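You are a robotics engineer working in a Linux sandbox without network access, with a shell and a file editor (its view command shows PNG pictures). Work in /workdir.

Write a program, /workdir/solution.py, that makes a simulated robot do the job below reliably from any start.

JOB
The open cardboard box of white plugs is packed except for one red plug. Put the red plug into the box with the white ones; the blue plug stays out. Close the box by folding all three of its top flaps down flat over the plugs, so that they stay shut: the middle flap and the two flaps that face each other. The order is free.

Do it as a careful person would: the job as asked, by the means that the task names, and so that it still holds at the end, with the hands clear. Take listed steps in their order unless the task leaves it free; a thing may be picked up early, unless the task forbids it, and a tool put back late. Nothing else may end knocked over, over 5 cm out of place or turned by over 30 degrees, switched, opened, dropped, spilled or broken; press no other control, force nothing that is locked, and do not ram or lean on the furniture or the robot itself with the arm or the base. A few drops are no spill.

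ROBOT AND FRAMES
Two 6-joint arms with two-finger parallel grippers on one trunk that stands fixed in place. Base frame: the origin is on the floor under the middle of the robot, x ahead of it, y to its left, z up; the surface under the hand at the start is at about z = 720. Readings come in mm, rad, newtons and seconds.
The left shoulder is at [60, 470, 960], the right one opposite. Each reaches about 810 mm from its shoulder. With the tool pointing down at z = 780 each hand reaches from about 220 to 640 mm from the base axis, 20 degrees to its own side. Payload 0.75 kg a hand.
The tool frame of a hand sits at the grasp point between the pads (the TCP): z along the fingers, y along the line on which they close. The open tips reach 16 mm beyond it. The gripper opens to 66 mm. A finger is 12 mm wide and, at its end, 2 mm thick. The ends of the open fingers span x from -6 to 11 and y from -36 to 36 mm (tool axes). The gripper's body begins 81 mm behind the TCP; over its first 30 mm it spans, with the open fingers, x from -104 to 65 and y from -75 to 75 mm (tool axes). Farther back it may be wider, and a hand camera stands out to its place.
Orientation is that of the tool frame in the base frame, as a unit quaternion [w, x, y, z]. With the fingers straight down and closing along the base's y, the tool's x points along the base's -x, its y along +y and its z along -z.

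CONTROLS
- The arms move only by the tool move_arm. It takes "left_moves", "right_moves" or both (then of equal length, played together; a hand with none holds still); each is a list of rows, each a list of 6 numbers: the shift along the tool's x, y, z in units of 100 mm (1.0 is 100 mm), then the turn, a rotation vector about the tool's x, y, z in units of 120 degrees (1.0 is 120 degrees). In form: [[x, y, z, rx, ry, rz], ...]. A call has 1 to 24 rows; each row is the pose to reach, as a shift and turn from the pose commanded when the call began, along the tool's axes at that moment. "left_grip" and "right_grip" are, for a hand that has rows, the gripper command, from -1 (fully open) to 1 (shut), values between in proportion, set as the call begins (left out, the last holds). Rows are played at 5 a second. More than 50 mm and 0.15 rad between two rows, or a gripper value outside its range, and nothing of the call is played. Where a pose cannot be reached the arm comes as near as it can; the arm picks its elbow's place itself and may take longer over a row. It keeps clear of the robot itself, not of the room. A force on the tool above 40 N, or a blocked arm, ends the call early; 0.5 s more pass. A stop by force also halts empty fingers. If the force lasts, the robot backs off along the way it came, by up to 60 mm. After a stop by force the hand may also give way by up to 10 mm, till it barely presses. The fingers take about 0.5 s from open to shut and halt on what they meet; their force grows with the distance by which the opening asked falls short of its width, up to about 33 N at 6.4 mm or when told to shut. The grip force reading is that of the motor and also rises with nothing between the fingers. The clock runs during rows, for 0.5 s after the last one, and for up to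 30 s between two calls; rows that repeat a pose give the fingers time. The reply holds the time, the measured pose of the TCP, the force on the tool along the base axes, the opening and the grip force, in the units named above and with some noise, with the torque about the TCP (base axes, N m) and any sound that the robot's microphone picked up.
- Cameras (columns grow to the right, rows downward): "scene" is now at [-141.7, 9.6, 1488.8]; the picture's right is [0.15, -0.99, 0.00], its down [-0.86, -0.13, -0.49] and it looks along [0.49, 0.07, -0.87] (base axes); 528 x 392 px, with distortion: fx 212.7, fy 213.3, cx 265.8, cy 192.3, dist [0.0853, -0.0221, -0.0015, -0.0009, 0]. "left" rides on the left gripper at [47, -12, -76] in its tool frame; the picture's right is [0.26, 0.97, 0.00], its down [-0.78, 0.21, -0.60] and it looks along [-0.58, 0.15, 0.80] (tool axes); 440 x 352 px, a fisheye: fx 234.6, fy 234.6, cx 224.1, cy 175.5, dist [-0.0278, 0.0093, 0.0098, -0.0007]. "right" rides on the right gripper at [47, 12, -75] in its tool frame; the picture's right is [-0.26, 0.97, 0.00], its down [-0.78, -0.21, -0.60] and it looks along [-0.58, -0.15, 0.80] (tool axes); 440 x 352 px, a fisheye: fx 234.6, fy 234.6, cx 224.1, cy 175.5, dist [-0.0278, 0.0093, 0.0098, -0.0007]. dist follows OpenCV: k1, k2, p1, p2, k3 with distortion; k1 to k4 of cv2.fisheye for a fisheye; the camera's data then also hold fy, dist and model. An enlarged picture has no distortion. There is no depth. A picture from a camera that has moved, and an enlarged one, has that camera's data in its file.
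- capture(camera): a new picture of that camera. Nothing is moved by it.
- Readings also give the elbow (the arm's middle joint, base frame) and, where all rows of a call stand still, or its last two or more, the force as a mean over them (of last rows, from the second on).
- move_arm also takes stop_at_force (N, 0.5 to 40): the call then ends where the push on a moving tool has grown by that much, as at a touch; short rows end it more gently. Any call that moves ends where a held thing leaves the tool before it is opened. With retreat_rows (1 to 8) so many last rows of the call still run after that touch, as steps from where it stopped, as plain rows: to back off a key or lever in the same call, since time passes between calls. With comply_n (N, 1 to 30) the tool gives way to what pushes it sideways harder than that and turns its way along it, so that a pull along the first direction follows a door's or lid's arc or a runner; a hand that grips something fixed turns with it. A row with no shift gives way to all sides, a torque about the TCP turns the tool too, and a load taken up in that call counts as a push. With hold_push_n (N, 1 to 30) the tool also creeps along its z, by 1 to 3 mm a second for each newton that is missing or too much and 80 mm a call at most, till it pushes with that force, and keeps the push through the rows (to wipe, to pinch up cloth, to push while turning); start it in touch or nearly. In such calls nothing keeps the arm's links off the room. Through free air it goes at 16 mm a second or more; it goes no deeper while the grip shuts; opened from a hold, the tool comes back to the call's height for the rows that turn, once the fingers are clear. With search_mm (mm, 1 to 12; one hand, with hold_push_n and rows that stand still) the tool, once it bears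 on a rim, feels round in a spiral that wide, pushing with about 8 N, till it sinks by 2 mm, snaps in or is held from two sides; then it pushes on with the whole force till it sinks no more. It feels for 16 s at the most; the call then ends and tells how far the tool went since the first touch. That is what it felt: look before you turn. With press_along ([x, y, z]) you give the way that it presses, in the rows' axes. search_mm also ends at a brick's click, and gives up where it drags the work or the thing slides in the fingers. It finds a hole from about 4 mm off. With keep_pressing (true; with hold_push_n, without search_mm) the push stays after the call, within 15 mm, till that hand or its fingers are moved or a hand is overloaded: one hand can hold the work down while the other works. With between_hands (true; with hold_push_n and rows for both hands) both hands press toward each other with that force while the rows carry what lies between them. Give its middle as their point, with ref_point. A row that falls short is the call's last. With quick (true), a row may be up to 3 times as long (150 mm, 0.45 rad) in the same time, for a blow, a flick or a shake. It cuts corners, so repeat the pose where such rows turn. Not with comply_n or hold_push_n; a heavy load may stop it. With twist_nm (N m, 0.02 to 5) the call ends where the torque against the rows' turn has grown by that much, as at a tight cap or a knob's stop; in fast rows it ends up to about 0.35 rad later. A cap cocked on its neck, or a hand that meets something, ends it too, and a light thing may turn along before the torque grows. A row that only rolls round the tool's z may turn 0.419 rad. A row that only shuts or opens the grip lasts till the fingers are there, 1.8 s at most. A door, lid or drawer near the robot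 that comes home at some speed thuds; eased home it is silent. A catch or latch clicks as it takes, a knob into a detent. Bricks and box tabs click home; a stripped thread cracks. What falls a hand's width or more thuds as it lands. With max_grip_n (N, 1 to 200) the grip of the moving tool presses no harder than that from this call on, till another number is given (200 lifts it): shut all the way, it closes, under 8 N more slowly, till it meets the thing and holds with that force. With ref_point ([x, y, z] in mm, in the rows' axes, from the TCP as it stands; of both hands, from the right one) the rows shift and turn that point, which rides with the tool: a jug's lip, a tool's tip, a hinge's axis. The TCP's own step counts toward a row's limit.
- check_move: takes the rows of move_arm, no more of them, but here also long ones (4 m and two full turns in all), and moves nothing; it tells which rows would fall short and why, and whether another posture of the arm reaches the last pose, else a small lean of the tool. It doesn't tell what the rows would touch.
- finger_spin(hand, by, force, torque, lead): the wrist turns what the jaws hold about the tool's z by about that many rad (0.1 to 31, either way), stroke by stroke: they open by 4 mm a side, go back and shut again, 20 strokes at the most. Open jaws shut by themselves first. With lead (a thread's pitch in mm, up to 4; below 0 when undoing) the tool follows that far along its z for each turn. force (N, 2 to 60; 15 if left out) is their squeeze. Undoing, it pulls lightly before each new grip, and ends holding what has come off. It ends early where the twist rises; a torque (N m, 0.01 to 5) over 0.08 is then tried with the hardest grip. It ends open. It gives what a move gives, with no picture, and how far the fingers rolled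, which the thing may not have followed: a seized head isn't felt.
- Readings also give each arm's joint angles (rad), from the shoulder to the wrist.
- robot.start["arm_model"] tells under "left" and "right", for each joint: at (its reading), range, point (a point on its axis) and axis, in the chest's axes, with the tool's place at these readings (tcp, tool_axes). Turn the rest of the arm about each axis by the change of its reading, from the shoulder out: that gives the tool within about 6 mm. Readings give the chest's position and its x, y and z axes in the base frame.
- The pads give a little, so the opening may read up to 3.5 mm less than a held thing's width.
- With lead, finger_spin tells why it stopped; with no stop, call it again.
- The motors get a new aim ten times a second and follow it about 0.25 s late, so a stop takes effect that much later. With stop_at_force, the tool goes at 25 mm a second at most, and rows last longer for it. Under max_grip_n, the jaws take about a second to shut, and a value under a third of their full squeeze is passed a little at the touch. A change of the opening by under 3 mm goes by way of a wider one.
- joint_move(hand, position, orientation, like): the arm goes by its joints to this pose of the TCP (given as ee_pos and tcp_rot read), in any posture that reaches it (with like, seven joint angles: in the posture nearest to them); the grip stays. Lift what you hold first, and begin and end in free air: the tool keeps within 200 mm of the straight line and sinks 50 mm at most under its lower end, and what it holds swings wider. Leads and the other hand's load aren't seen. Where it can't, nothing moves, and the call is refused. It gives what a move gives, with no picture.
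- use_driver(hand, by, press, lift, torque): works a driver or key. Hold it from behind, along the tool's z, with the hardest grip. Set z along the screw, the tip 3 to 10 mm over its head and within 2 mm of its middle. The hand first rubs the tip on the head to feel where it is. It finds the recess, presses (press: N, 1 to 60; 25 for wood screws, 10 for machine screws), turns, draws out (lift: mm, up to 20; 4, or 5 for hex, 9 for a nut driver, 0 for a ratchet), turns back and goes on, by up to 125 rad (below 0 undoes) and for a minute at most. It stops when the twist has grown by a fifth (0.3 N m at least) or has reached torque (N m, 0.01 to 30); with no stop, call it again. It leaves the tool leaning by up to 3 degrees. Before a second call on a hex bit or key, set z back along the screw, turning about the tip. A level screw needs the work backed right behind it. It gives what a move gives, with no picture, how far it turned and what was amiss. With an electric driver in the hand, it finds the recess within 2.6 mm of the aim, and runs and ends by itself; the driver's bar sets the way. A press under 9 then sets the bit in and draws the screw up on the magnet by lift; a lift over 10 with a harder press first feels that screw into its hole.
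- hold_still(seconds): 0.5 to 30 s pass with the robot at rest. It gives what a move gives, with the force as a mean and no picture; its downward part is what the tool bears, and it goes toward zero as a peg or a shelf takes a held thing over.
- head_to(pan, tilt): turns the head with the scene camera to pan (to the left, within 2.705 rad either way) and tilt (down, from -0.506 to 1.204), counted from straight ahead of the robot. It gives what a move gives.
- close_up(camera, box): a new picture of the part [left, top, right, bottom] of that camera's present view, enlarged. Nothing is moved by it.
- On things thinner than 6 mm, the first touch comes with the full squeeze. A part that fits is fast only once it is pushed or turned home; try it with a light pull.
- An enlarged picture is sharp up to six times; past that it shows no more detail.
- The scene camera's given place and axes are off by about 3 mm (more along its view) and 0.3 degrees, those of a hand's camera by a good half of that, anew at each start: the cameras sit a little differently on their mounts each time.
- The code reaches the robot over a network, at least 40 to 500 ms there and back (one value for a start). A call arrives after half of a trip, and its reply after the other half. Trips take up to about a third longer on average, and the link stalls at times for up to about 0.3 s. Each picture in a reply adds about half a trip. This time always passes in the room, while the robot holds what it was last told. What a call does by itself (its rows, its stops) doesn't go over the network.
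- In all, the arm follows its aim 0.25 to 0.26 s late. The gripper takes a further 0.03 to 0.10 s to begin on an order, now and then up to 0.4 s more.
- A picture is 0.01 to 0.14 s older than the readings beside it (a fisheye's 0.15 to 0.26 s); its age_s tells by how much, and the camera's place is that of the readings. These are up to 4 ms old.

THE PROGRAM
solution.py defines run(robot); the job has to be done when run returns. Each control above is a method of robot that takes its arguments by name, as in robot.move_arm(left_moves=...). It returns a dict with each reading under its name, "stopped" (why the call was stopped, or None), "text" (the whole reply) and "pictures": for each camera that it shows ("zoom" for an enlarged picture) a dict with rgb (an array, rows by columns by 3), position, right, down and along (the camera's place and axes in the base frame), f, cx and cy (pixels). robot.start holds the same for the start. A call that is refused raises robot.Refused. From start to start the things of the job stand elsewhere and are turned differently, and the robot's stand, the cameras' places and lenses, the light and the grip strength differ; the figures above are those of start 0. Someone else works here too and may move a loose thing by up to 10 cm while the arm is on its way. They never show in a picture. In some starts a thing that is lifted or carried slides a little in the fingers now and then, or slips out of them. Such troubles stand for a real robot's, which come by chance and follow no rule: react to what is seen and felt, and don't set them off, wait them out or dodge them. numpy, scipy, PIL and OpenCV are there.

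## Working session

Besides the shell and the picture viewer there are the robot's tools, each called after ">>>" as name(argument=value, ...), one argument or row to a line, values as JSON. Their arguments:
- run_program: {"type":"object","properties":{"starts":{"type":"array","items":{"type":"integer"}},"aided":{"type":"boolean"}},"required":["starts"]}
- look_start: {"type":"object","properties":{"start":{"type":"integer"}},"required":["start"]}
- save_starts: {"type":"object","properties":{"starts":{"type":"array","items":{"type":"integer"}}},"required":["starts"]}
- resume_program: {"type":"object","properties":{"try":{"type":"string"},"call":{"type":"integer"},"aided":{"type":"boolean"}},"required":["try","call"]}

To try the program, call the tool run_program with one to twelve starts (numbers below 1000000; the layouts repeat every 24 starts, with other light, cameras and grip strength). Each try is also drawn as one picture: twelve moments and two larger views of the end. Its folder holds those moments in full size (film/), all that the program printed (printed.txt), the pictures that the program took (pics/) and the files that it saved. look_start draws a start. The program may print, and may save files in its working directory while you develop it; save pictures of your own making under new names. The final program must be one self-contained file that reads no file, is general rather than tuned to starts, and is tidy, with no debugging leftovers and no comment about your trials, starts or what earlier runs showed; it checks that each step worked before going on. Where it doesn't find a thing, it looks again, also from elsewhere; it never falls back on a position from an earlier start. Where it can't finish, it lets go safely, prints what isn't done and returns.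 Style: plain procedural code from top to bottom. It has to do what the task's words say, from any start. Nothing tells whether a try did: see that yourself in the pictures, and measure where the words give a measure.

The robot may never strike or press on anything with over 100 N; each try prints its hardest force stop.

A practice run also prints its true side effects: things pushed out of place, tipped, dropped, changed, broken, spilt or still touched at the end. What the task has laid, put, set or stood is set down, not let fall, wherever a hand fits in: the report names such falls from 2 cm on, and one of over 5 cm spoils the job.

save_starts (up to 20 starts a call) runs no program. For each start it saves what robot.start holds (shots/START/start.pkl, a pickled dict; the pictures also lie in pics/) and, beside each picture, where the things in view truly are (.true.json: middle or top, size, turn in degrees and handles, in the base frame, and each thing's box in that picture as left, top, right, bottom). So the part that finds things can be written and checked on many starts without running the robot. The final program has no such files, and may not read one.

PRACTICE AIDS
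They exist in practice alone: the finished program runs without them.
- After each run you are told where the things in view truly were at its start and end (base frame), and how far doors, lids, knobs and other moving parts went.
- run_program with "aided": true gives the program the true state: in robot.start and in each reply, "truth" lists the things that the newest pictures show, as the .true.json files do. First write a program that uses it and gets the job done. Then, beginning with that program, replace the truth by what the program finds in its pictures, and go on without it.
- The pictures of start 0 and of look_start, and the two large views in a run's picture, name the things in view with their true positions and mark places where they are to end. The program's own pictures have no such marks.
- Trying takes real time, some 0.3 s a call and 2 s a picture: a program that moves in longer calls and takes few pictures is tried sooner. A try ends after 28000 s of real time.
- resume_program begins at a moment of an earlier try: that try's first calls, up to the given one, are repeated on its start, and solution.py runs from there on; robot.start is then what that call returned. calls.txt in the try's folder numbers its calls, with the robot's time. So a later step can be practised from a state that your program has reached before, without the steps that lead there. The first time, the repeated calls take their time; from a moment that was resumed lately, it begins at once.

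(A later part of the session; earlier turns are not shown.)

>>> run_program(
  starts=[40020,40021,40022,40023,40024,40025,40026,40027,40028,40029,40030,40031],
  aided=false,
)

```text
start 40020: the program ran to its end; ended at 199 s after 103 calls; force stops 0; side effects: none; picture: runs/025_start40020/film.png
truly, at the start (base frame, mm): red plug middle [510.0, -180.0, 727.0], turned -90.0 degrees; cardboard box middle [387.0, 66.0, 759.0], turned -76.0 degrees; back box flap middle [468.0, 86.0, 824.0], turned to 100.0 degrees (shut 0.0, open 100.0); left box flap middle [359.0, 170.0, 790.0], turned to 204.3 degrees (shut 0.0, open 204.0); right box flap middle [410.0, -38.0, 787.0], turned to 212.3 degrees (shut 0.0, open 212.0); white plug middle [369.0, -12.0, 766.0], turned 122.0 degrees; white plug middle [341.0, 10.0, 756.0], turned -146.0 degrees; white plug middle [375.0, 16.0, 756.0], turned 36.0 degrees; white plug middle [341.0, 1.0, 731.0], turned -164.0 degrees; white plug middle [360.0, 111.0, 760.0], turned 114.0 degrees; white plug middle [395.0, 32.0, 748.0], turned 118.0 degrees; white plug middle [332.0, 37.0, 746.0], turned 15.0 degrees; white plug middle [374.0, 8.0, 731.0], turned 19.0 degrees; white plug middle [320.0, 80.0, 761.0], turned -174.0 degrees; white plug middle [352.0, 57.0, 750.0], turned 8.0 degrees; white plug middle [334.0, 111.0, 746.0], turned 149.0 degrees
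truly, at the end (base frame, mm): red plug middle [399.0, 75.0, 763.0], turned -50.0 degrees; cardboard box middle [389.0, 64.0, 759.0], turned -76.0 degrees; back box flap middle [438.0, 76.0, 797.0], turned to -0.0 degrees (shut 0.0, open 100.0); left box flap middle [372.0, 124.0, 799.0], turned to -0.0 degrees (shut 0.0, open 204.0); right box flap middle [401.0, 3.0, 799.0], turned to -0.0 degrees (shut 0.0, open 212.0); pliers handle middle [497.0, 444.0, 810.0], turned to 0.0 degrees (shut 0.0, open 36.0); steel pliers middle [502.0, 432.0, 809.0], turned -90.0 degrees; blue plug middle [430.0, -250.0, 727.0], turned -90.0 degrees; white plug middle [362.0, 109.0, 760.0], turned 114.0 degrees; white plug middle [336.0, 110.0, 746.0], turned 149.0 degrees; white plug middle [410.0, 126.0, 746.0], turned -157.0 degrees; insulating tape roll middle [564.0, 471.0, 814.0], turned -70.0 degrees; white plug middle [322.0, 78.0, 761.0], turned -175.0 degrees; white plug middle [364.0, 110.0, 731.0], turned 8.0 degrees; extension cord middle [382.0, 332.0, 673.0]; black screwdriver middle [516.0, 520.0, 814.0], turned 95.0 degrees
truly, parts that move: back box flap turns from 0 (shut) to 100 (open) degrees: 100 at the start, -0 to 100 on the way, -0 at the end; left box flap turns from 0 (shut) to 204 (open) degrees: 204.3 at the start, -0 to 204.5 on the way, -0 at the end; right box flap turns from 0 (shut) to 212 (open) degrees: 212.3 at the start, -0 to 212.6 on the way, -0 at the end; pliers handle turns from 0 (shut) to 36 (open) degrees: 0 at the start, 0 to 0 on the way, 0 at the end
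Done: the red plug is in the box and all three flaps lie flat.

start 40021: the program ran to its end; ended at 164 s after 102 calls; force stops 0; side effects: none; picture: runs/025_start40021/film.png
truly, at the start (base frame, mm): red plug middle [460.0, -130.0, 727.0], turned -90.0 degrees; cardboard box middle [342.0, 73.0, 759.0], turned -103.0 degrees; back box flap middle [424.0, 54.0, 824.0], turned to 100.0 degrees (shut 0.0, open 100.0); left box flap middle [364.0, 178.0, 790.0], turned to 204.3 degrees (shut 0.0, open 204.0); right box flap middle [315.0, -30.0, 787.0], turned to 212.3 degrees (shut 0.0, open 212.0); white plug middle [338.0, 125.0, 760.0], turned 87.0 degrees; white plug middle [288.0, 116.0, 761.0], turned 159.0 degrees; white plug middle [290.0, 12.0, 766.0], turned 95.0 degrees; white plug middle [316.0, 137.0, 746.0], turned 122.0 degrees; white plug middle [307.0, 81.0, 750.0], turned -19.0 degrees; white plug middle [345.0, 102.0, 744.0], turned 167.0 degrees; white plug middle [388.0, 119.0, 746.0], turned 176.0 degrees; white plug middle [280.0, 73.0, 746.0], turned -12.0 degrees; white plug middle [309.0, 34.0, 756.0], turned 9.0 degrees; white plug middle [275.0, 44.0, 756.0], turned -174.0 degrees; white plug middle [304.0, 136.0, 731.0], turned 173.0 degrees
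truly, at the end (base frame, mm): red plug middle [355.0, 76.0, 762.0], turned -68.0 degrees; cardboard box middle [343.0, 72.0, 759.0], turned -103.0 degrees; back box flap middle [393.0, 61.0, 797.0], turned to -0.0 degrees (shut 0.0, open 100.0); left box flap middle [355.0, 134.0, 799.0], turned to -0.0 degrees (shut 0.0, open 204.0); right box flap middle [326.0, 12.0, 799.0], turned to -0.0 degrees (shut 0.0, open 212.0); steel pliers middle [452.0, 482.0, 809.0], turned -90.0 degrees; pliers handle middle [447.0, 494.0, 810.0], turned to 0.0 degrees (shut 0.0, open 36.0); blue plug middle [380.0, -200.0, 727.0], turned -90.0 degrees; white plug middle [339.0, 125.0, 760.0], turned 87.0 degrees; white plug middle [317.0, 137.0, 746.0], turned 122.0 degrees; white plug middle [290.0, 116.0, 761.0], turned 158.0 degrees; insulating tape roll middle [514.0, 521.0, 814.0], turned -70.0 degrees; glass cup middle [566.0, 489.0, 839.0], turned -90.0 degrees; white plug middle [341.0, 125.0, 731.0], turned -18.0 degrees; white plug middle [305.0, 136.0, 731.0], turned 173.0 degrees; white plug middle [389.0, 118.0, 746.0], turned 176.0 degrees
truly, parts that move: back box flap turns from 0 (shut) to 100 (open) degrees: 100 at the start, -0 to 100 on the way, -0 at the end; left box flap turns from 0 (shut) to 204 (open) degrees: 204.3 at the start, -0 to 204.5 on the way, -0 at the end; right box flap turns from 0 (shut) to 212 (open) degrees: 212.3 at the start, -0 to 212.6 on the way, -0 at the end; pliers handle turns from 0 (shut) to 36 (open) degrees: 0 at the start, 0 to 0 on the way, 0 at the end
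Done: the red plug is in the box and all three flaps lie flat.

start 40022: the program ran to its end; ended at 162 s after 102 calls; force stops 0; side effects: none; picture: runs/025_start40022/film.png
truly, at the start (base frame, mm): red plug middle [460.0, -180.0, 727.0], turned -90.0 degrees; cardboard box middle [359.0, 43.0, 759.0], turned -85.0 degrees; back box flap middle [443.0, 51.0, 824.0], turned to 100.0 degrees (shut 0.0, open 100.0); left box flap middle [347.0, 150.0, 790.0], turned to 204.3 degrees (shut 0.0, open 204.0); right box flap middle [366.0, -63.0, 787.0], turned to 212.3 degrees (shut 0.0, open 212.0); white plug middle [329.0, -31.0, 766.0], turned 113.0 degrees; white plug middle [305.0, -6.0, 756.0], turned -155.0 degrees; white plug middle [340.0, -4.0, 756.0], turned 28.0 degrees; white plug middle [339.0, 91.0, 760.0], turned 105.0 degrees; white plug middle [362.0, 8.0, 748.0], turned 109.0 degrees; white plug middle [304.0, -14.0, 731.0], turned -173.0 degrees; white plug middle [338.0, -12.0, 731.0], turned 10.0 degrees; white plug middle [386.0, -21.0, 731.0], turned -85.0 degrees; white plug middle [300.0, 23.0, 746.0], turned 6.0 degrees; white plug middle [389.0, 101.0, 746.0], turned -165.0 degrees; white plug middle [314.0, 96.0, 746.0], turned 141.0 degrees
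truly, at the end (base frame, mm): red plug middle [369.0, 44.0, 763.0], turned -56.0 degrees; cardboard box middle [360.0, 42.0, 759.0], turned -85.0 degrees; back box flap middle [411.0, 47.0, 797.0], turned to -0.0 degrees (shut 0.0, open 100.0); left box flap middle [353.0, 104.0, 799.0], turned to -0.0 degrees (shut 0.0, open 204.0); right box flap middle [363.0, -20.0, 799.0], turned to -0.0 degrees (shut 0.0, open 212.0); pliers handle middle [447.0, 444.0, 810.0], turned to 0.0 degrees (shut 0.0, open 36.0); steel pliers middle [452.0, 432.0, 809.0], turned -90.0 degrees; blue plug middle [380.0, -250.0, 727.0], turned -90.0 degrees; insulating tape roll middle [514.0, 471.0, 814.0], turned -70.0 degrees; glass cup middle [566.0, 439.0, 839.0], turned -90.0 degrees; black screwdriver middle [466.0, 520.0, 814.0], turned 95.0 degrees; white plug middle [340.0, 91.0, 760.0], turned 106.0 degrees; extension cord middle [332.0, 332.0, 673.0]; stripped cord end middle [519.0, 283.0, 727.0], turned 48.0 degrees; white plug middle [315.0, 95.0, 746.0], turned 141.0 degrees; plug cover middle [533.0, 270.0, 731.0], turned 48.0 degrees
truly, parts that move: back box flap turns from 0 (shut) to 100 (open) degrees: 100 at the start, -0 to 100 on the way, -0 at the end; left box flap turns from 0 (shut) to 204 (open) degrees: 204.3 at the start, -0 to 204.5 on the way, -0 at the end; right box flap turns from 0 (shut) to 212 (open) degrees: 212.3 at the start, -0 to 212.6 on the way, -0 at the end; pliers handle turns from 0 (shut) to 36 (open) degrees: 0 at the start, 0 to 0 on the way, 0 at the end
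Done: the red plug is in the box and all three flaps lie flat.

start 40023: the program ran to its end; ended at 164 s after 99 calls; force stops 0; side effects: none; picture: runs/025_start40023/film.png
truly, at the start (base frame, mm): red plug middle [460.0, -230.0, 727.0], turned -90.0 degrees; cardboard box middle [330.0, -13.0, 759.0], turned -70.0 degrees; back box flap middle [409.0, 16.0, 824.0], turned to 100.0 degrees (shut 0.0, open 100.0); left box flap middle [290.0, 87.0, 790.0], turned to 204.3 degrees (shut 0.0, open 204.0); right box flap middle [364.0, -113.0, 787.0], turned to 212.3 degrees (shut 0.0, open 212.0); white plug middle [298.0, 29.0, 760.0], turned 120.0 degrees; white plug middle [344.0, 51.0, 746.0], turned -150.0 degrees; white plug middle [320.0, -92.0, 766.0], turned 129.0 degrees; white plug middle [317.0, 13.0, 744.0], turned -160.0 degrees; white plug middle [366.0, 54.0, 731.0], turned 22.0 degrees; white plug middle [333.0, 45.0, 731.0], turned -165.0 degrees; white plug middle [273.0, 26.0, 746.0], turned 156.0 degrees; white plug middle [262.0, -7.0, 761.0], turned -168.0 degrees; white plug middle [352.0, -6.0, 746.0], turned -177.0 degrees; white plug middle [300.0, 29.0, 731.0], turned 14.0 degrees; white plug middle [296.0, -25.0, 750.0], turned 15.0 degrees
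truly, at the end (base frame, mm): red plug middle [337.0, -4.0, 762.0], turned -68.0 degrees; cardboard box middle [331.0, -14.0, 759.0], turned -70.0 degrees; back box flap middle [378.0, 4.0, 797.0], turned to -0.0 degrees (shut 0.0, open 100.0); left box flap middle [307.0, 44.0, 799.0], turned to -0.0 degrees (shut 0.0, open 204.0); right box flap middle [350.0, -74.0, 799.0], turned to -0.0 degrees (shut 0.0, open 212.0); pliers handle middle [447.0, 394.0, 810.0], turned to 0.0 degrees (shut 0.0, open 36.0); steel pliers middle [452.0, 382.0, 809.0], turned -90.0 degrees; insulating tape roll middle [514.0, 421.0, 814.0], turned -70.0 degrees; blue plug middle [380.0, -300.0, 727.0], turned -90.0 degrees; black screwdriver middle [466.0, 470.0, 814.0], turned 95.0 degrees; glass cup middle [566.0, 389.0, 839.0], turned -90.0 degrees; white plug middle [321.0, -93.0, 765.0], turned 126.0 degrees; extension cord middle [332.0, 282.0, 673.0]; white plug middle [291.0, -74.0, 756.0], turned -141.0 degrees; white plug middle [324.0, -65.0, 756.0], turned 39.0 degrees; white plug middle [292.0, -83.0, 731.0], turned -158.0 degrees
truly, parts that move: back box flap turns from 0 (shut) to 100 (open) degrees: 100 at the start, -0 to 100 on the way, -0 at the end; left box flap turns from 0 (shut) to 204 (open) degrees: 204.3 at the start, -0 to 204.5 on the way, -0 at the end; right box flap turns from 0 (shut) to 212 (open) degrees: 212.3 at the start, -0 to 212.6 on the way, -0 at the end; pliers handle turns from 0 (shut) to 36 (open) degrees: 0 at the start, 0 to 0 on the way, 0 at the end
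Done: the red plug is in the box and all three flaps lie flat.

start 40024: the program ran to its end; ended at 159 s after 100 calls; force stops 0; side effects: none; picture: runs/025_start40024/film.png
truly, at the start (base frame, mm): red plug middle [510.0, -180.0, 727.0], turned -90.0 degrees; cardboard box middle [383.0, 73.0, 759.0], turned -74.0 degrees; back box flap middle [464.0, 95.0, 824.0], turned to 100.0 degrees (shut 0.0, open 100.0); left box flap middle [352.0, 176.0, 790.0], turned to 204.3 degrees (shut 0.0, open 204.0); right box flap middle [409.0, -30.0, 787.0], turned to 212.3 degrees (shut 0.0, open 212.0); white plug middle [367.0, -5.0, 766.0], turned 124.0 degrees; white plug middle [354.0, 117.0, 760.0], turned 116.0 degrees; white plug middle [339.0, 15.0, 756.0], turned -145.0 degrees; white plug middle [402.0, 135.0, 746.0], turned -155.0 degrees; white plug middle [373.0, 23.0, 756.0], turned 38.0 degrees; white plug middle [339.0, 7.0, 731.0], turned -162.0 degrees; white plug middle [425.0, 136.0, 731.0], turned 18.0 degrees; white plug middle [329.0, 117.0, 746.0], turned 151.0 degrees; white plug middle [372.0, 100.0, 744.0], turned -164.0 degrees; white plug middle [316.0, 85.0, 761.0], turned -173.0 degrees; white plug middle [391.0, 130.0, 731.0], turned -170.0 degrees
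truly, at the end (base frame, mm): red plug middle [391.0, 82.0, 762.0], turned -48.0 degrees; cardboard box middle [384.0, 71.0, 759.0], turned -75.0 degrees; back box flap middle [433.0, 85.0, 797.0], turned to -0.0 degrees (shut 0.0, open 100.0); left box flap middle [365.0, 131.0, 799.0], turned to -0.0 degrees (shut 0.0, open 204.0); right box flap middle [398.0, 10.0, 799.0], turned to -0.0 degrees (shut 0.0, open 212.0); pliers handle middle [497.0, 444.0, 810.0], turned to 0.0 degrees (shut 0.0, open 36.0); steel pliers middle [502.0, 432.0, 809.0], turned -90.0 degrees; blue plug middle [430.0, -250.0, 727.0], turned -90.0 degrees; white plug middle [356.0, 116.0, 760.0], turned 116.0 degrees; white plug middle [403.0, 134.0, 746.0], turned -155.0 degrees; white plug middle [330.0, 116.0, 746.0], turned 151.0 degrees; insulating tape roll middle [564.0, 471.0, 814.0], turned -70.0 degrees; white plug middle [357.0, 117.0, 731.0], turned 10.0 degrees; white plug middle [316.0, 84.0, 761.0], turned -174.0 degrees; white plug middle [426.0, 135.0, 731.0], turned 17.0 degrees; white plug middle [392.0, 129.0, 731.0], turned -170.0 degrees
truly, parts that move: back box flap turns from 0 (shut) to 100 (open) degrees: 100 at the start, -0 to 100 on the way, -0 at the end; left box flap turns from 0 (shut) to 204 (open) degrees: 204.3 at the start, -0 to 204.5 on the way, -0 at the end; right box flap turns from 0 (shut) to 212 (open) degrees: 212.3 at the start, -0 to 212.6 on the way, -0 at the end; pliers handle turns from 0 (shut) to 36 (open) degrees: 0 at the start, 0 to 0 on the way, 0 at the end
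Done: the red plug is in the box and all three flaps lie flat.

start 40025: the program ran to its end; ended at 164 s after 102 calls; force stops 0; side effects: none; picture: runs/025_start40025/film.png
truly, at the start (base frame, mm): red plug middle [460.0, -130.0, 727.0], turned -90.0 degrees; cardboard box middle [341.0, 68.0, 759.0], turned -107.0 degrees; back box flap middle [421.0, 43.0, 824.0], turned to 100.0 degrees (shut 0.0, open 100.0); left box flap middle [370.0, 172.0, 790.0], turned to 204.3 degrees (shut 0.0, open 204.0); right box flap middle [308.0, -33.0, 787.0], turned to 212.3 degrees (shut 0.0, open 212.0); white plug middle [341.0, 120.0, 760.0], turned 83.0 degrees; white plug middle [390.0, 110.0, 746.0], turned 172.0 degrees; white plug middle [290.0, 114.0, 761.0], turned 155.0 degrees; white plug middle [319.0, 134.0, 746.0], turned 118.0 degrees; white plug middle [346.0, 97.0, 744.0], turned 163.0 degrees; white plug middle [285.0, 10.0, 766.0], turned 91.0 degrees; white plug middle [343.0, 120.0, 731.0], turned -23.0 degrees; white plug middle [306.0, 79.0, 750.0], turned -23.0 degrees; white plug middle [378.0, 112.0, 731.0], turned 158.0 degrees; white plug middle [410.0, 99.0, 731.0], turned -15.0 degrees; white plug middle [307.0, 134.0, 731.0], turned 169.0 degrees
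truly, at the end (base frame, mm): red plug middle [356.0, 74.0, 762.0], turned -67.0 degrees; cardboard box middle [343.0, 70.0, 759.0], turned -106.0 degrees; back box flap middle [392.0, 56.0, 797.0], turned to -0.0 degrees (shut 0.0, open 100.0); left box flap middle [358.0, 131.0, 799.0], turned to -0.0 degrees (shut 0.0, open 204.0); right box flap middle [323.0, 11.0, 799.0], turned to -0.0 degrees (shut 0.0, open 212.0); steel pliers middle [452.0, 482.0, 809.0], turned -90.0 degrees; pliers handle middle [447.0, 494.0, 810.0], turned to 0.0 degrees (shut 0.0, open 36.0); blue plug middle [380.0, -200.0, 727.0], turned -90.0 degrees; white plug middle [342.0, 123.0, 760.0], turned 84.0 degrees; white plug middle [320.0, 136.0, 746.0], turned 119.0 degrees; white plug middle [292.0, 116.0, 761.0], turned 155.0 degrees; insulating tape roll middle [514.0, 521.0, 814.0], turned -70.0 degrees; white plug middle [308.0, 136.0, 731.0], turned 170.0 degrees; white plug middle [344.0, 123.0, 731.0], turned -22.0 degrees; glass cup middle [566.0, 489.0, 839.0], turned -90.0 degrees; white plug middle [392.0, 113.0, 746.0], turned 173.0 degrees
truly, parts that move: back box flap turns from 0 (shut) to 100 (open) degrees: 100 at the start, -0 to 100 on the way, -0 at the end; left box flap turns from 0 (shut) to 204 (open) degrees: 204.3 at the start, -0 to 204.5 on the way, -0 at the end; right box flap turns from 0 (shut) to 212 (open) degrees: 212.3 at the start, -0 to 212.6 on the way, -0 at the end; pliers handle turns from 0 (shut) to 36 (open) degrees: 0 at the start, 0 to 0 on the way, 0 at the end
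Done: the red plug is in the box and all three flaps lie flat.

start 40026: the program ran to its end; ended at 166 s after 105 calls; force stops 0; side effects: none; picture: runs/025_start40026/film.png
truly, at the start (base frame, mm): red plug middle [510.0, -180.0, 727.0], turned -90.0 degrees; cardboard box middle [385.0, 24.0, 759.0], turned -66.0 degrees; back box flap middle [462.0, 58.0, 824.0], turned to 100.0 degrees (shut 0.0, open 100.0); left box flap middle [339.0, 121.0, 790.0], turned to 204.3 degrees (shut 0.0, open 204.0); right box flap middle [426.0, -74.0, 787.0], turned to 212.3 degrees (shut 0.0, open 212.0); white plug middle [381.0, -56.0, 766.0], turned 133.0 degrees; white plug middle [350.0, 63.0, 760.0], turned 124.0 degrees; white plug middle [350.0, -40.0, 756.0], turned -136.0 degrees; white plug middle [382.0, -27.0, 756.0], turned 46.0 degrees; white plug middle [317.0, 25.0, 761.0], turned -164.0 degrees; white plug middle [325.0, 59.0, 746.0], turned 160.0 degrees; white plug middle [394.0, 88.0, 746.0], turned -146.0 degrees; white plug middle [336.0, -14.0, 746.0], turned 25.0 degrees; white plug middle [351.0, -48.0, 731.0], turned -154.0 degrees; white plug middle [370.0, 49.0, 744.0], turned -156.0 degrees; white plug middle [352.0, 9.0, 750.0], turned 19.0 degrees
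truly, at the end (base frame, mm): red plug middle [400.0, 43.0, 761.0], turned -48.0 degrees; cardboard box middle [386.0, 23.0, 759.0], turned -66.0 degrees; back box flap middle [432.0, 44.0, 797.0], turned to -0.0 degrees (shut 0.0, open 100.0); left box flap middle [358.0, 80.0, 799.0], turned to -0.0 degrees (shut 0.0, open 204.0); right box flap middle [409.0, -35.0, 799.0], turned to -0.0 degrees (shut 0.0, open 212.0); pliers handle middle [497.0, 444.0, 810.0], turned to 0.0 degrees (shut 0.0, open 36.0); steel pliers middle [502.0, 432.0, 809.0], turned -90.0 degrees; blue plug middle [430.0, -250.0, 727.0], turned -90.0 degrees; insulating tape roll middle [564.0, 471.0, 814.0], turned -70.0 degrees; black screwdriver middle [516.0, 520.0, 814.0], turned 95.0 degrees; glass cup middle [616.0, 439.0, 839.0], turned -90.0 degrees; white plug middle [382.0, -56.0, 765.0], turned 130.0 degrees; extension cord middle [382.0, 332.0, 673.0]; white plug middle [352.0, 64.0, 760.0], turned 127.0 degrees; white plug middle [395.0, 88.0, 746.0], turned -146.0 degrees; white plug middle [418.0, 92.0, 731.0], turned 26.0 degrees
truly, parts that move: back box flap turns from 0 (shut) to 100 (open) degrees: 100 at the start, -0 to 100 on the way, -0 at the end; left box flap turns from 0 (shut) to 204 (open) degrees: 204.3 at the start, -0 to 204.5 on the way, -0 at the end; right box flap turns from 0 (shut) to 212 (open) degrees: 212.3 at the start, -0 to 212.6 on the way, -0 at the end; pliers handle turns from 0 (shut) to 36 (open) degrees: 0 at the start, 0 to 0 on the way, 0 at the end
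Done: the red plug is in the box and all three flaps lie flat.

start 40027: the program ran to its end; ended at 159 s after 98 calls; force stops 0; side effects: none; picture: runs/025_start40027/film.png
truly, at the start (base frame, mm): red plug middle [460.0, -230.0, 727.0], turned -90.0 degrees; cardboard box middle [331.0, 71.0, 759.0], turned -86.0 degrees; back box flap middle [415.0, 77.0, 824.0], turned to 100.0 degrees (shut 0.0, open 100.0); left box flap middle [321.0, 178.0, 790.0], turned to 204.3 degrees (shut 0.0, open 204.0); right box flap middle [336.0, -35.0, 787.0], turned to 212.3 degrees (shut 0.0, open 212.0); white plug middle [300.0, -3.0, 766.0], turned 112.0 degrees; white plug middle [311.0, 24.0, 756.0], turned 26.0 degrees; white plug middle [276.0, 23.0, 756.0], turned -156.0 degrees; white plug middle [333.0, 36.0, 748.0], turned 108.0 degrees; white plug middle [356.0, 6.0, 731.0], turned -86.0 degrees; white plug middle [308.0, 16.0, 731.0], turned 9.0 degrees; white plug middle [275.0, 15.0, 731.0], turned -174.0 degrees; white plug middle [354.0, 72.0, 746.0], turned 166.0 degrees; white plug middle [272.0, 52.0, 746.0], turned 5.0 degrees; white plug middle [295.0, 69.0, 750.0], turned -2.0 degrees; white plug middle [267.0, 96.0, 761.0], turned 176.0 degrees
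truly, at the end (base frame, mm): red plug middle [347.0, 68.0, 762.0], turned -42.0 degrees; cardboard box middle [333.0, 67.0, 759.0], turned -86.0 degrees; back box flap middle [383.0, 71.0, 797.0], turned to -0.0 degrees (shut 0.0, open 100.0); left box flap middle [326.0, 130.0, 799.0], turned to -0.0 degrees (shut 0.0, open 204.0); right box flap middle [334.0, 5.0, 799.0], turned to -0.0 degrees (shut 0.0, open 212.0); pliers handle middle [447.0, 394.0, 810.0], turned to 0.0 degrees (shut 0.0, open 36.0); steel pliers middle [452.0, 382.0, 809.0], turned -90.0 degrees; insulating tape roll middle [514.0, 421.0, 814.0], turned -70.0 degrees; black screwdriver middle [466.0, 470.0, 814.0], turned 95.0 degrees; blue plug middle [380.0, -300.0, 727.0], turned -90.0 degrees; glass cup middle [566.0, 389.0, 839.0], turned -90.0 degrees; white plug middle [314.0, 116.0, 760.0], turned 105.0 degrees; white plug middle [364.0, 124.0, 746.0], turned -167.0 degrees; white plug middle [289.0, 122.0, 746.0], turned 139.0 degrees; white plug middle [316.0, 117.0, 731.0], turned -1.0 degrees; white plug middle [387.0, 121.0, 731.0], turned 5.0 degrees
truly, parts that move: back box flap turns from 0 (shut) to 100 (open) degrees: 100 at the start, -0 to 100 on the way, -0 at the end; left box flap turns from 0 (shut) to 204 (open) degrees: 204.3 at the start, -0 to 204.5 on the way, -0 at the end; right box flap turns from 0 (shut) to 212 (open) degrees: 212.3 at the start, -0 to 212.6 on the way, -0 at the end; pliers handle turns from 0 (shut) to 36 (open) degrees: 0 at the start, 0 to 0 on the way, 0 at the end
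Done: the red plug is in the box and all three flaps lie flat.

start 40028: the program ran to its end; ended at 169 s after 102 calls; force stops 0; side effects: none; picture: runs/025_start40028/film.png
truly, at the start (base frame, mm): red plug middle [510.0, -180.0, 727.0], turned -90.0 degrees; cardboard box middle [364.0, 52.0, 759.0], turned -85.0 degrees; back box flap middle [448.0, 60.0, 824.0], turned to 100.0 degrees (shut 0.0, open 100.0); left box flap middle [352.0, 159.0, 790.0], turned to 204.3 degrees (shut 0.0, open 204.0); right box flap middle [371.0, -54.0, 787.0], turned to 212.3 degrees (shut 0.0, open 212.0); white plug middle [334.0, -22.0, 766.0], turned 113.0 degrees; white plug middle [310.0, 3.0, 756.0], turned -155.0 degrees; white plug middle [345.0, 4.0, 756.0], turned 28.0 degrees; white plug middle [300.0, 76.0, 761.0], turned 177.0 degrees; white plug middle [305.0, 32.0, 746.0], turned 6.0 degrees; white plug middle [309.0, -5.0, 731.0], turned -173.0 degrees; white plug middle [367.0, 17.0, 748.0], turned 109.0 degrees; white plug middle [328.0, 49.0, 750.0], turned 0.0 degrees; white plug middle [343.0, -3.0, 731.0], turned 10.0 degrees; white plug middle [313.0, 34.0, 731.0], turned 10.0 degrees; white plug middle [344.0, 100.0, 760.0], turned 105.0 degrees
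truly, at the end (base frame, mm): red plug middle [380.0, 51.0, 762.0], turned -42.0 degrees; cardboard box middle [366.0, 49.0, 759.0], turned -85.0 degrees; back box flap middle [416.0, 54.0, 797.0], turned to -0.0 degrees (shut 0.0, open 100.0); left box flap middle [358.0, 112.0, 799.0], turned to -0.0 degrees (shut 0.0, open 204.0); right box flap middle [369.0, -13.0, 799.0], turned to -0.0 degrees (shut 0.0, open 212.0); pliers handle middle [497.0, 444.0, 810.0], turned to 0.0 degrees (shut 0.0, open 36.0); steel pliers middle [502.0, 432.0, 809.0], turned -90.0 degrees; blue plug middle [430.0, -250.0, 727.0], turned -90.0 degrees; white plug middle [347.0, 98.0, 760.0], turned 108.0 degrees; insulating tape roll middle [564.0, 471.0, 814.0], turned -70.0 degrees; white plug middle [320.0, 102.0, 746.0], turned 141.0 degrees; white plug middle [395.0, 107.0, 746.0], turned -166.0 degrees; black screwdriver middle [516.0, 520.0, 814.0], turned 95.0 degrees; extension cord middle [382.0, 332.0, 673.0]; white plug middle [301.0, 74.0, 761.0], turned 176.0 degrees; white plug middle [347.0, 99.0, 731.0], turned 0.0 degrees
truly, parts that move: back box flap turns from 0 (shut) to 100 (open) degrees: 100 at the start, -0 to 100 on the way, -0 at the end; left box flap turns from 0 (shut) to 204 (open) degrees: 204.3 at the start, -0 to 204.5 on the way, -0 at the end; right box flap turns from 0 (shut) to 212 (open) degrees: 212.3 at the start, -0 to 212.6 on the way, -0 at the end; pliers handle turns from 0 (shut) to 36 (open) degrees: 0 at the start, 0 to 0 on the way, 0 at the end
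Done: the red plug is in the box and all three flaps lie flat.

start 40029: the program ran to its end; ended at 161 s after 97 calls; force stops 0; side effects: none; picture: runs/025_start40029/film.png
truly, at the start (base frame, mm): red plug middle [410.0, -180.0, 727.0], turned -90.0 degrees; cardboard box middle [285.0, 22.0, 759.0], turned -90.0 degrees; back box flap middle [369.0, 22.0, 824.0], turned to 100.0 degrees (shut 0.0, open 100.0); left box flap middle [283.0, 130.0, 790.0], turned to 204.3 degrees (shut 0.0, open 204.0); right box flap middle [282.0, -84.0, 787.0], turned to 212.3 degrees (shut 0.0, open 212.0); white plug middle [269.0, 72.0, 760.0], turned 100.0 degrees; white plug middle [320.0, 77.0, 746.0], turned -171.0 degrees; white plug middle [245.0, 79.0, 746.0], turned 135.0 degrees; white plug middle [223.0, 52.0, 761.0], turned 172.0 degrees; white plug middle [282.0, 51.0, 744.0], turned 180.0 degrees; white plug middle [342.0, 72.0, 731.0], turned 2.0 degrees; white plug middle [308.0, 75.0, 731.0], turned 174.0 degrees; white plug middle [271.0, 72.0, 731.0], turned -6.0 degrees; white plug middle [249.0, 22.0, 750.0], turned -6.0 degrees; white plug middle [308.0, 21.0, 746.0], turned 162.0 degrees; white plug middle [248.0, -49.0, 766.0], turned 108.0 degrees
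truly, at the end (base frame, mm): red plug middle [293.0, 30.0, 762.0], turned -88.0 degrees; cardboard box middle [286.0, 20.0, 759.0], turned -91.0 degrees; back box flap middle [337.0, 20.0, 797.0], turned to -0.0 degrees (shut 0.0, open 100.0); left box flap middle [284.0, 83.0, 799.0], turned to -0.0 degrees (shut 0.0, open 204.0); right box flap middle [283.0, -43.0, 799.0], turned to -0.0 degrees (shut 0.0, open 212.0); steel pliers middle [402.0, 432.0, 809.0], turned -90.0 degrees; pliers handle middle [397.0, 444.0, 810.0], turned to 0.0 degrees (shut 0.0, open 36.0); insulating tape roll middle [464.0, 471.0, 814.0], turned -70.0 degrees; glass cup middle [516.0, 439.0, 839.0], turned -90.0 degrees; blue plug middle [330.0, -250.0, 727.0], turned -90.0 degrees; black screwdriver middle [416.0, 520.0, 814.0], turned 95.0 degrees; stripped cord end middle [470.0, 283.0, 727.0], turned 48.0 degrees; plug cover middle [483.0, 270.0, 731.0], turned 48.0 degrees; lead plug middle [483.0, 270.0, 724.0], turned 48.0 degrees; brass pin middle [493.0, 249.0, 726.0], turned 48.0 degrees; brass pin middle [506.0, 263.0, 726.0], turned 48.0 degrees
truly, parts that move: back box flap turns from 0 (shut) to 100 (open) degrees: 100 at the start, -0 to 100 on the way, -0 at the end; left box flap turns from 0 (shut) to 204 (open) degrees: 204.3 at the start, -0 to 204.5 on the way, -0 at the end; right box flap turns from 0 (shut) to 212 (open) degrees: 212.3 at the start, -0 to 212.5 on the way, -0 at the end; pliers handle turns from 0 (shut) to 36 (open) degrees: 0 at the start, 0 to 0 on the way, 0 at the end
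Done: the red plug is in the box and all three flaps lie flat.

start 40030: the program ran to its end; ended at 161 s after 99 calls; force stops 0; side effects: none; picture: runs/025_start40030/film.png
truly, at the start (base frame, mm): red plug middle [410.0, -230.0, 727.0], turned -90.0 degrees; cardboard box middle [322.0, 3.0, 759.0], turned -90.0 degrees; back box flap middle [406.0, 2.0, 824.0], turned to 100.0 degrees (shut 0.0, open 100.0); left box flap middle [320.0, 111.0, 790.0], turned to 204.3 degrees (shut 0.0, open 204.0); right box flap middle [319.0, -103.0, 787.0], turned to 212.3 degrees (shut 0.0, open 212.0); white plug middle [306.0, 53.0, 760.0], turned 100.0 degrees; white plug middle [357.0, 58.0, 746.0], turned -171.0 degrees; white plug middle [282.0, 60.0, 746.0], turned 135.0 degrees; white plug middle [260.0, 33.0, 761.0], turned 171.0 degrees; white plug middle [319.0, 32.0, 744.0], turned 180.0 degrees; white plug middle [345.0, 56.0, 731.0], turned 174.0 degrees; white plug middle [380.0, 53.0, 731.0], turned 2.0 degrees; white plug middle [309.0, 53.0, 731.0], turned -6.0 degrees; white plug middle [286.0, 3.0, 750.0], turned -6.0 degrees; white plug middle [345.0, 2.0, 746.0], turned 162.0 degrees; white plug middle [271.0, 56.0, 731.0], turned -174.0 degrees
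truly, at the end (base frame, mm): red plug middle [329.0, 9.0, 763.0], turned -90.0 degrees; cardboard box middle [323.0, 1.0, 759.0], turned -91.0 degrees; back box flap middle [374.0, 1.0, 797.0], turned to -0.0 degrees (shut 0.0, open 100.0); left box flap middle [321.0, 64.0, 799.0], turned to -0.0 degrees (shut 0.0, open 204.0); right box flap middle [320.0, -61.0, 799.0], turned to -0.0 degrees (shut 0.0, open 212.0); pliers handle middle [397.0, 394.0, 810.0], turned to 0.0 degrees (shut 0.0, open 36.0); steel pliers middle [402.0, 382.0, 809.0], turned -90.0 degrees; insulating tape roll middle [464.0, 421.0, 814.0], turned -70.0 degrees; glass cup middle [516.0, 389.0, 839.0], turned -90.0 degrees; black screwdriver middle [416.0, 470.0, 814.0], turned 95.0 degrees; blue plug middle [330.0, -300.0, 727.0], turned -90.0 degrees; plug cover middle [483.0, 220.0, 731.0], turned 48.0 degrees; cover screw middle [487.0, 217.0, 727.0], turned 48.0 degrees; lead plug middle [483.0, 220.0, 724.0], turned 48.0 degrees; brass pin middle [493.0, 199.0, 726.0], turned 48.0 degrees; white plug middle [287.0, -69.0, 765.0], turned 105.0 degrees
truly, parts that move: back box flap turns from 0 (shut) to 100 (open) degrees: 100 at the start, -0 to 100 on the way, -0 at the end; left box flap turns from 0 (shut) to 204 (open) degrees: 204.3 at the start, -0 to 204.5 on the way, -0 at the end; right box flap turns from 0 (shut) to 212 (open) degrees: 212.3 at the start, -0 to 212.5 on the way, -0 at the end; pliers handle turns from 0 (shut) to 36 (open) degrees: 0 at the start, 0 to 0 on the way, 0 at the end
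Done: the red plug is in the box and all three flaps lie flat.

start 40031: the program ran to its end; ended at 171 s after 100 calls; force stops 0; side effects: none; picture: runs/025_start40031/film.png
truly, at the start (base frame, mm): red plug middle [410.0, -180.0, 727.0], turned -90.0 degrees; cardboard box middle [275.0, 57.0, 759.0], turned -89.0 degrees; back box flap middle [359.0, 58.0, 824.0], turned to 100.0 degrees (shut 0.0, open 100.0); left box flap middle [272.0, 165.0, 790.0], turned to 204.3 degrees (shut 0.0, open 204.0); right box flap middle [273.0, -49.0, 787.0], turned to 212.3 degrees (shut 0.0, open 212.0); white plug middle [239.0, -15.0, 766.0], turned 109.0 degrees; white plug middle [252.0, 11.0, 756.0], turned 23.0 degrees; white plug middle [275.0, 22.0, 748.0], turned 105.0 degrees; white plug middle [296.0, -9.0, 731.0], turned -89.0 degrees; white plug middle [298.0, 56.0, 746.0], turned 163.0 degrees; white plug middle [217.0, 13.0, 756.0], turned -160.0 degrees; white plug middle [249.0, 4.0, 731.0], turned 5.0 degrees; white plug middle [330.0, 61.0, 731.0], turned -176.0 degrees; white plug middle [297.0, 45.0, 731.0], turned -1.0 degrees; steel pliers middle [402.0, 432.0, 809.0], turned -90.0 degrees; white plug middle [239.0, 57.0, 750.0], turned -5.0 degrees
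truly, at the end (base frame, mm): red plug middle [290.0, 62.0, 763.0], turned -62.0 degrees; cardboard box middle [276.0, 57.0, 759.0], turned -90.0 degrees; back box flap middle [327.0, 58.0, 797.0], turned to -0.0 degrees (shut 0.0, open 100.0); left box flap middle [273.0, 120.0, 799.0], turned to -0.0 degrees (shut 0.0, open 204.0); right box flap middle [274.0, -5.0, 799.0], turned to -0.0 degrees (shut 0.0, open 212.0); steel pliers middle [402.0, 432.0, 809.0], turned -90.0 degrees; pliers handle middle [397.0, 444.0, 810.0], turned to 0.0 degrees (shut 0.0, open 36.0); insulating tape roll middle [464.0, 471.0, 814.0], turned -70.0 degrees; glass cup middle [516.0, 439.0, 839.0], turned -90.0 degrees; blue plug middle [330.0, -250.0, 727.0], turned -90.0 degrees; black screwdriver middle [416.0, 520.0, 814.0], turned 95.0 degrees; stripped cord end middle [469.0, 283.0, 727.0], turned 48.0 degrees; plug cover middle [483.0, 270.0, 731.0], turned 48.0 degrees; cover screw middle [487.0, 267.0, 727.0], turned 48.0 degrees; white plug middle [260.0, 107.0, 760.0], turned 101.0 degrees; lead plug middle [483.0, 270.0, 724.0], turned 48.0 degrees
truly, parts that move: back box flap turns from 0 (shut) to 100 (open) degrees: 100 at the start, -0 to 100 on the way, -0 at the end; left box flap turns from 0 (shut) to 204 (open) degrees: 204.3 at the start, -0 to 204.5 on the way, -0 at the end; right box flap turns from 0 (shut) to 212 (open) degrees: 212.3 at the start, -0 to 212.6 on the way, -0 at the end; pliers handle turns from 0 (shut) to 36 (open) degrees: 0 at the start, 0 to 0 on the way, 0 at the end
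Done: the red plug is in the box and all three flaps lie flat.
```

View /workdir/runs/025_start40020/film.png

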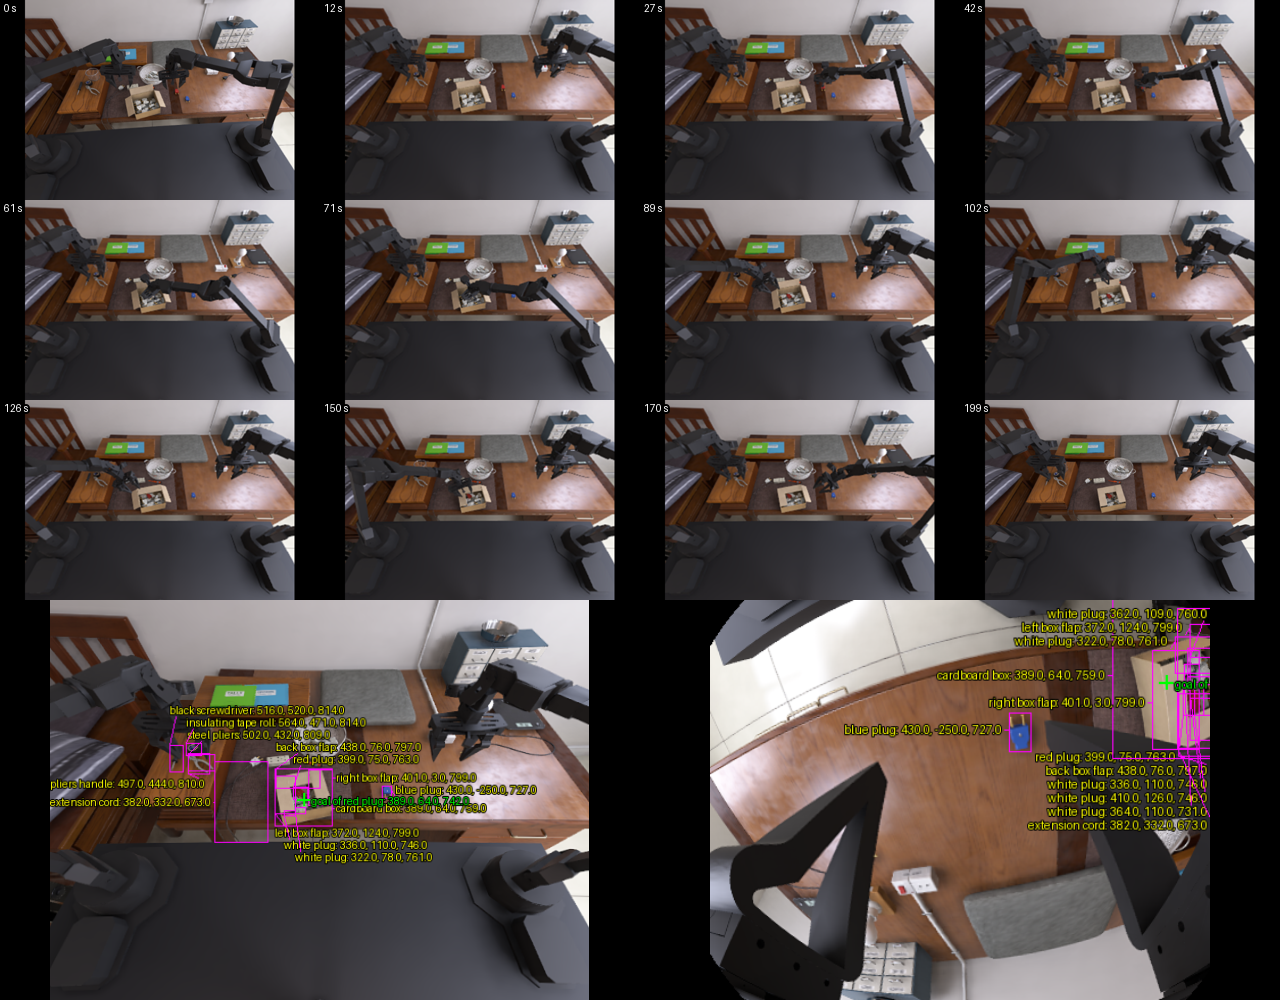

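```bash
cd /workdir && ls runs/025_start40020 runs/025_start40020/film && cmp solution.py dev/sol.py && echo same && for d in runs/025_*; do echo $d $(cat $d/printed.txt) $(grep -c . $d/calls.txt); done; grep -nE "open\(|pickle|truth|imwrite|np\.save|json" solution.py
```

```text
runs/025_start40020:
calls.txt
film
film.png
pics
printed.txt
solution.py

runs/025_start40020/film:
00_0s.png
01_12s.png
02_27s.png
03_42s.png
04_61s.png
05_71s.png
06_89s.png
07_102s.png
08_126s.png
09_150s.png
10_170s.png
11_199s.png
same
runs/025_start40020 Done: the red plug is in the box and all three flaps lie flat. 103
runs/025_start40021 Done: the red plug is in the box and all three flaps lie flat. 102
runs/025_start40022 Done: the red plug is in the box and all three flaps lie flat. 102
runs/025_start40023 Done: the red plug is in the box and all three flaps lie flat. 99
runs/025_start40024 Done: the red plug is in the box and all three flaps lie flat. 100
runs/025_start40025 Done: the red plug is in the box and all three flaps lie flat. 102
runs/025_start40026 Done: the red plug is in the box and all three flaps lie flat. 105
runs/025_start40027 Done: the red plug is in the box and all three flaps lie flat. 98
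runs/025_start40028 Done: the red plug is in the box and all three flaps lie flat. 102
runs/025_start40029 Done: the red plug is in the box and all three flaps lie flat. 97
runs/025_start40030 Done: the red plug is in the box and all three flaps lie flat. 99
runs/025_start40031 Done: the red plug is in the box and all three flaps lie flat. 100
```

```bash
cd /workdir && python - <<'E'
import glob, cv2, numpy as np
t=[]
for d in sorted(glob.glob('runs/025_*')):
    p=sorted(glob.glob(d+'/pics/*.png'))[-1]
    im=cv2.resize(cv2.imread(p),(400,297))
    cv2.putText(im,d[-5:],(5,20),0,0.7,(0,255,255),2)
    t.append(im); print(p)
cv2.imwrite('dev/end25.png',np.vstack([np.hstack(t[i:i+4]) for i in (0,4,8)]))
E
```

```text
runs/025_start40020/pics/130_zoom.png
runs/025_start40021/pics/125_zoom.png
runs/025_start40022/pics/125_zoom.png
runs/025_start40023/pics/122_zoom.png
runs/025_start40024/pics/122_zoom.png
runs/025_start40025/pics/125_zoom.png
runs/025_start40026/pics/128_zoom.png
runs/025_start40027/pics/122_zoom.png
runs/025_start40028/pics/126_zoom.png
runs/025_start40029/pics/120_zoom.png
runs/025_start40030/pics/122_zoom.png
runs/025_start40031/pics/124_zoom.png
```

View /workdir/dev/end25.png

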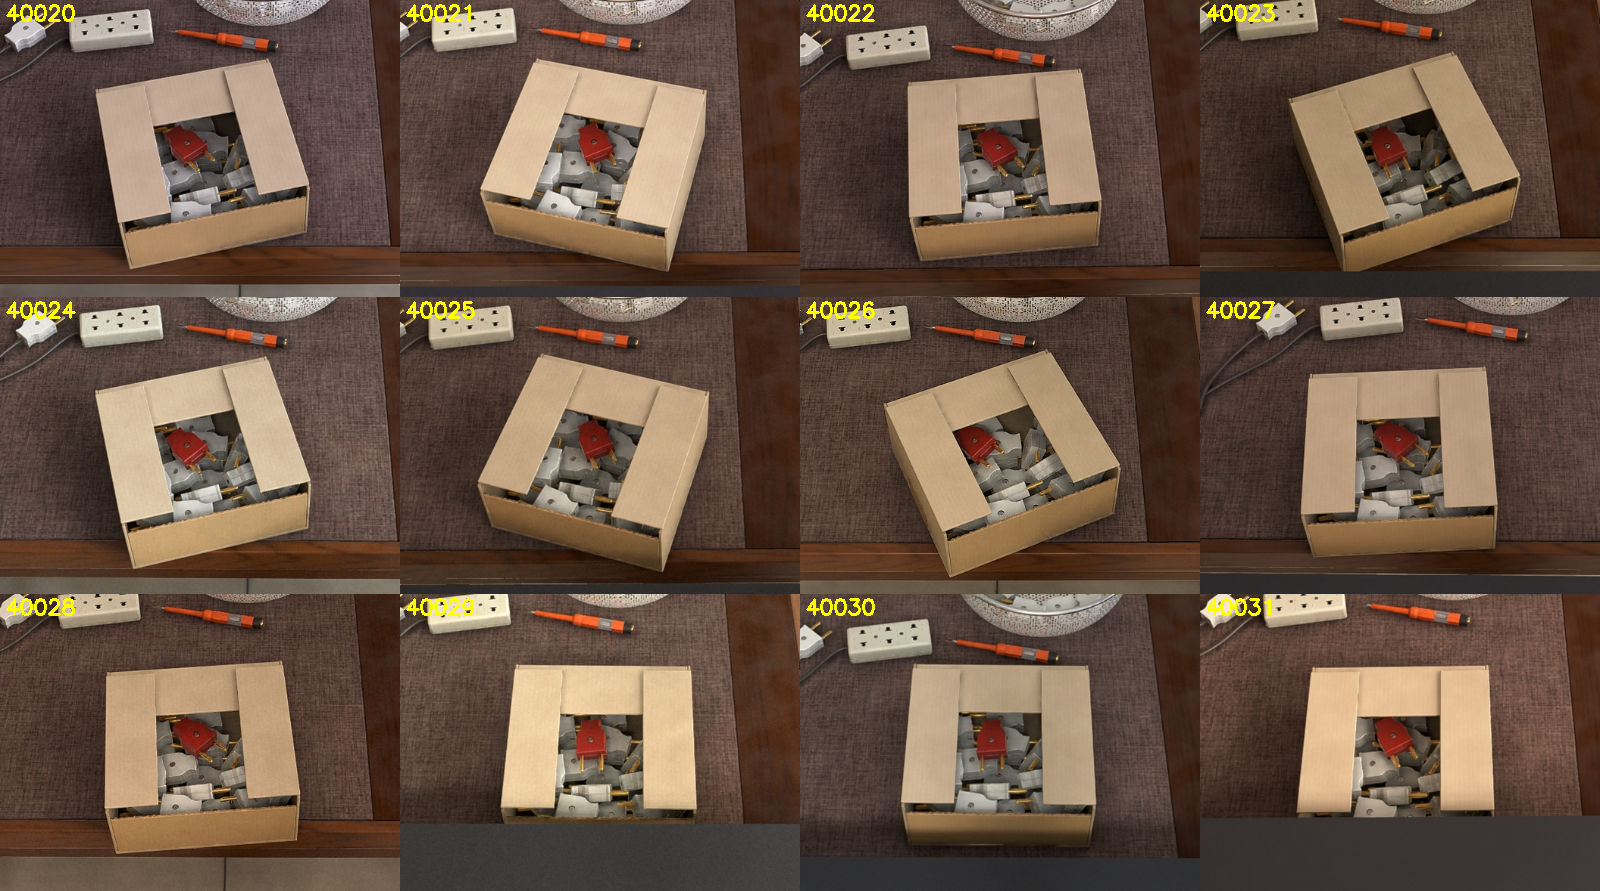

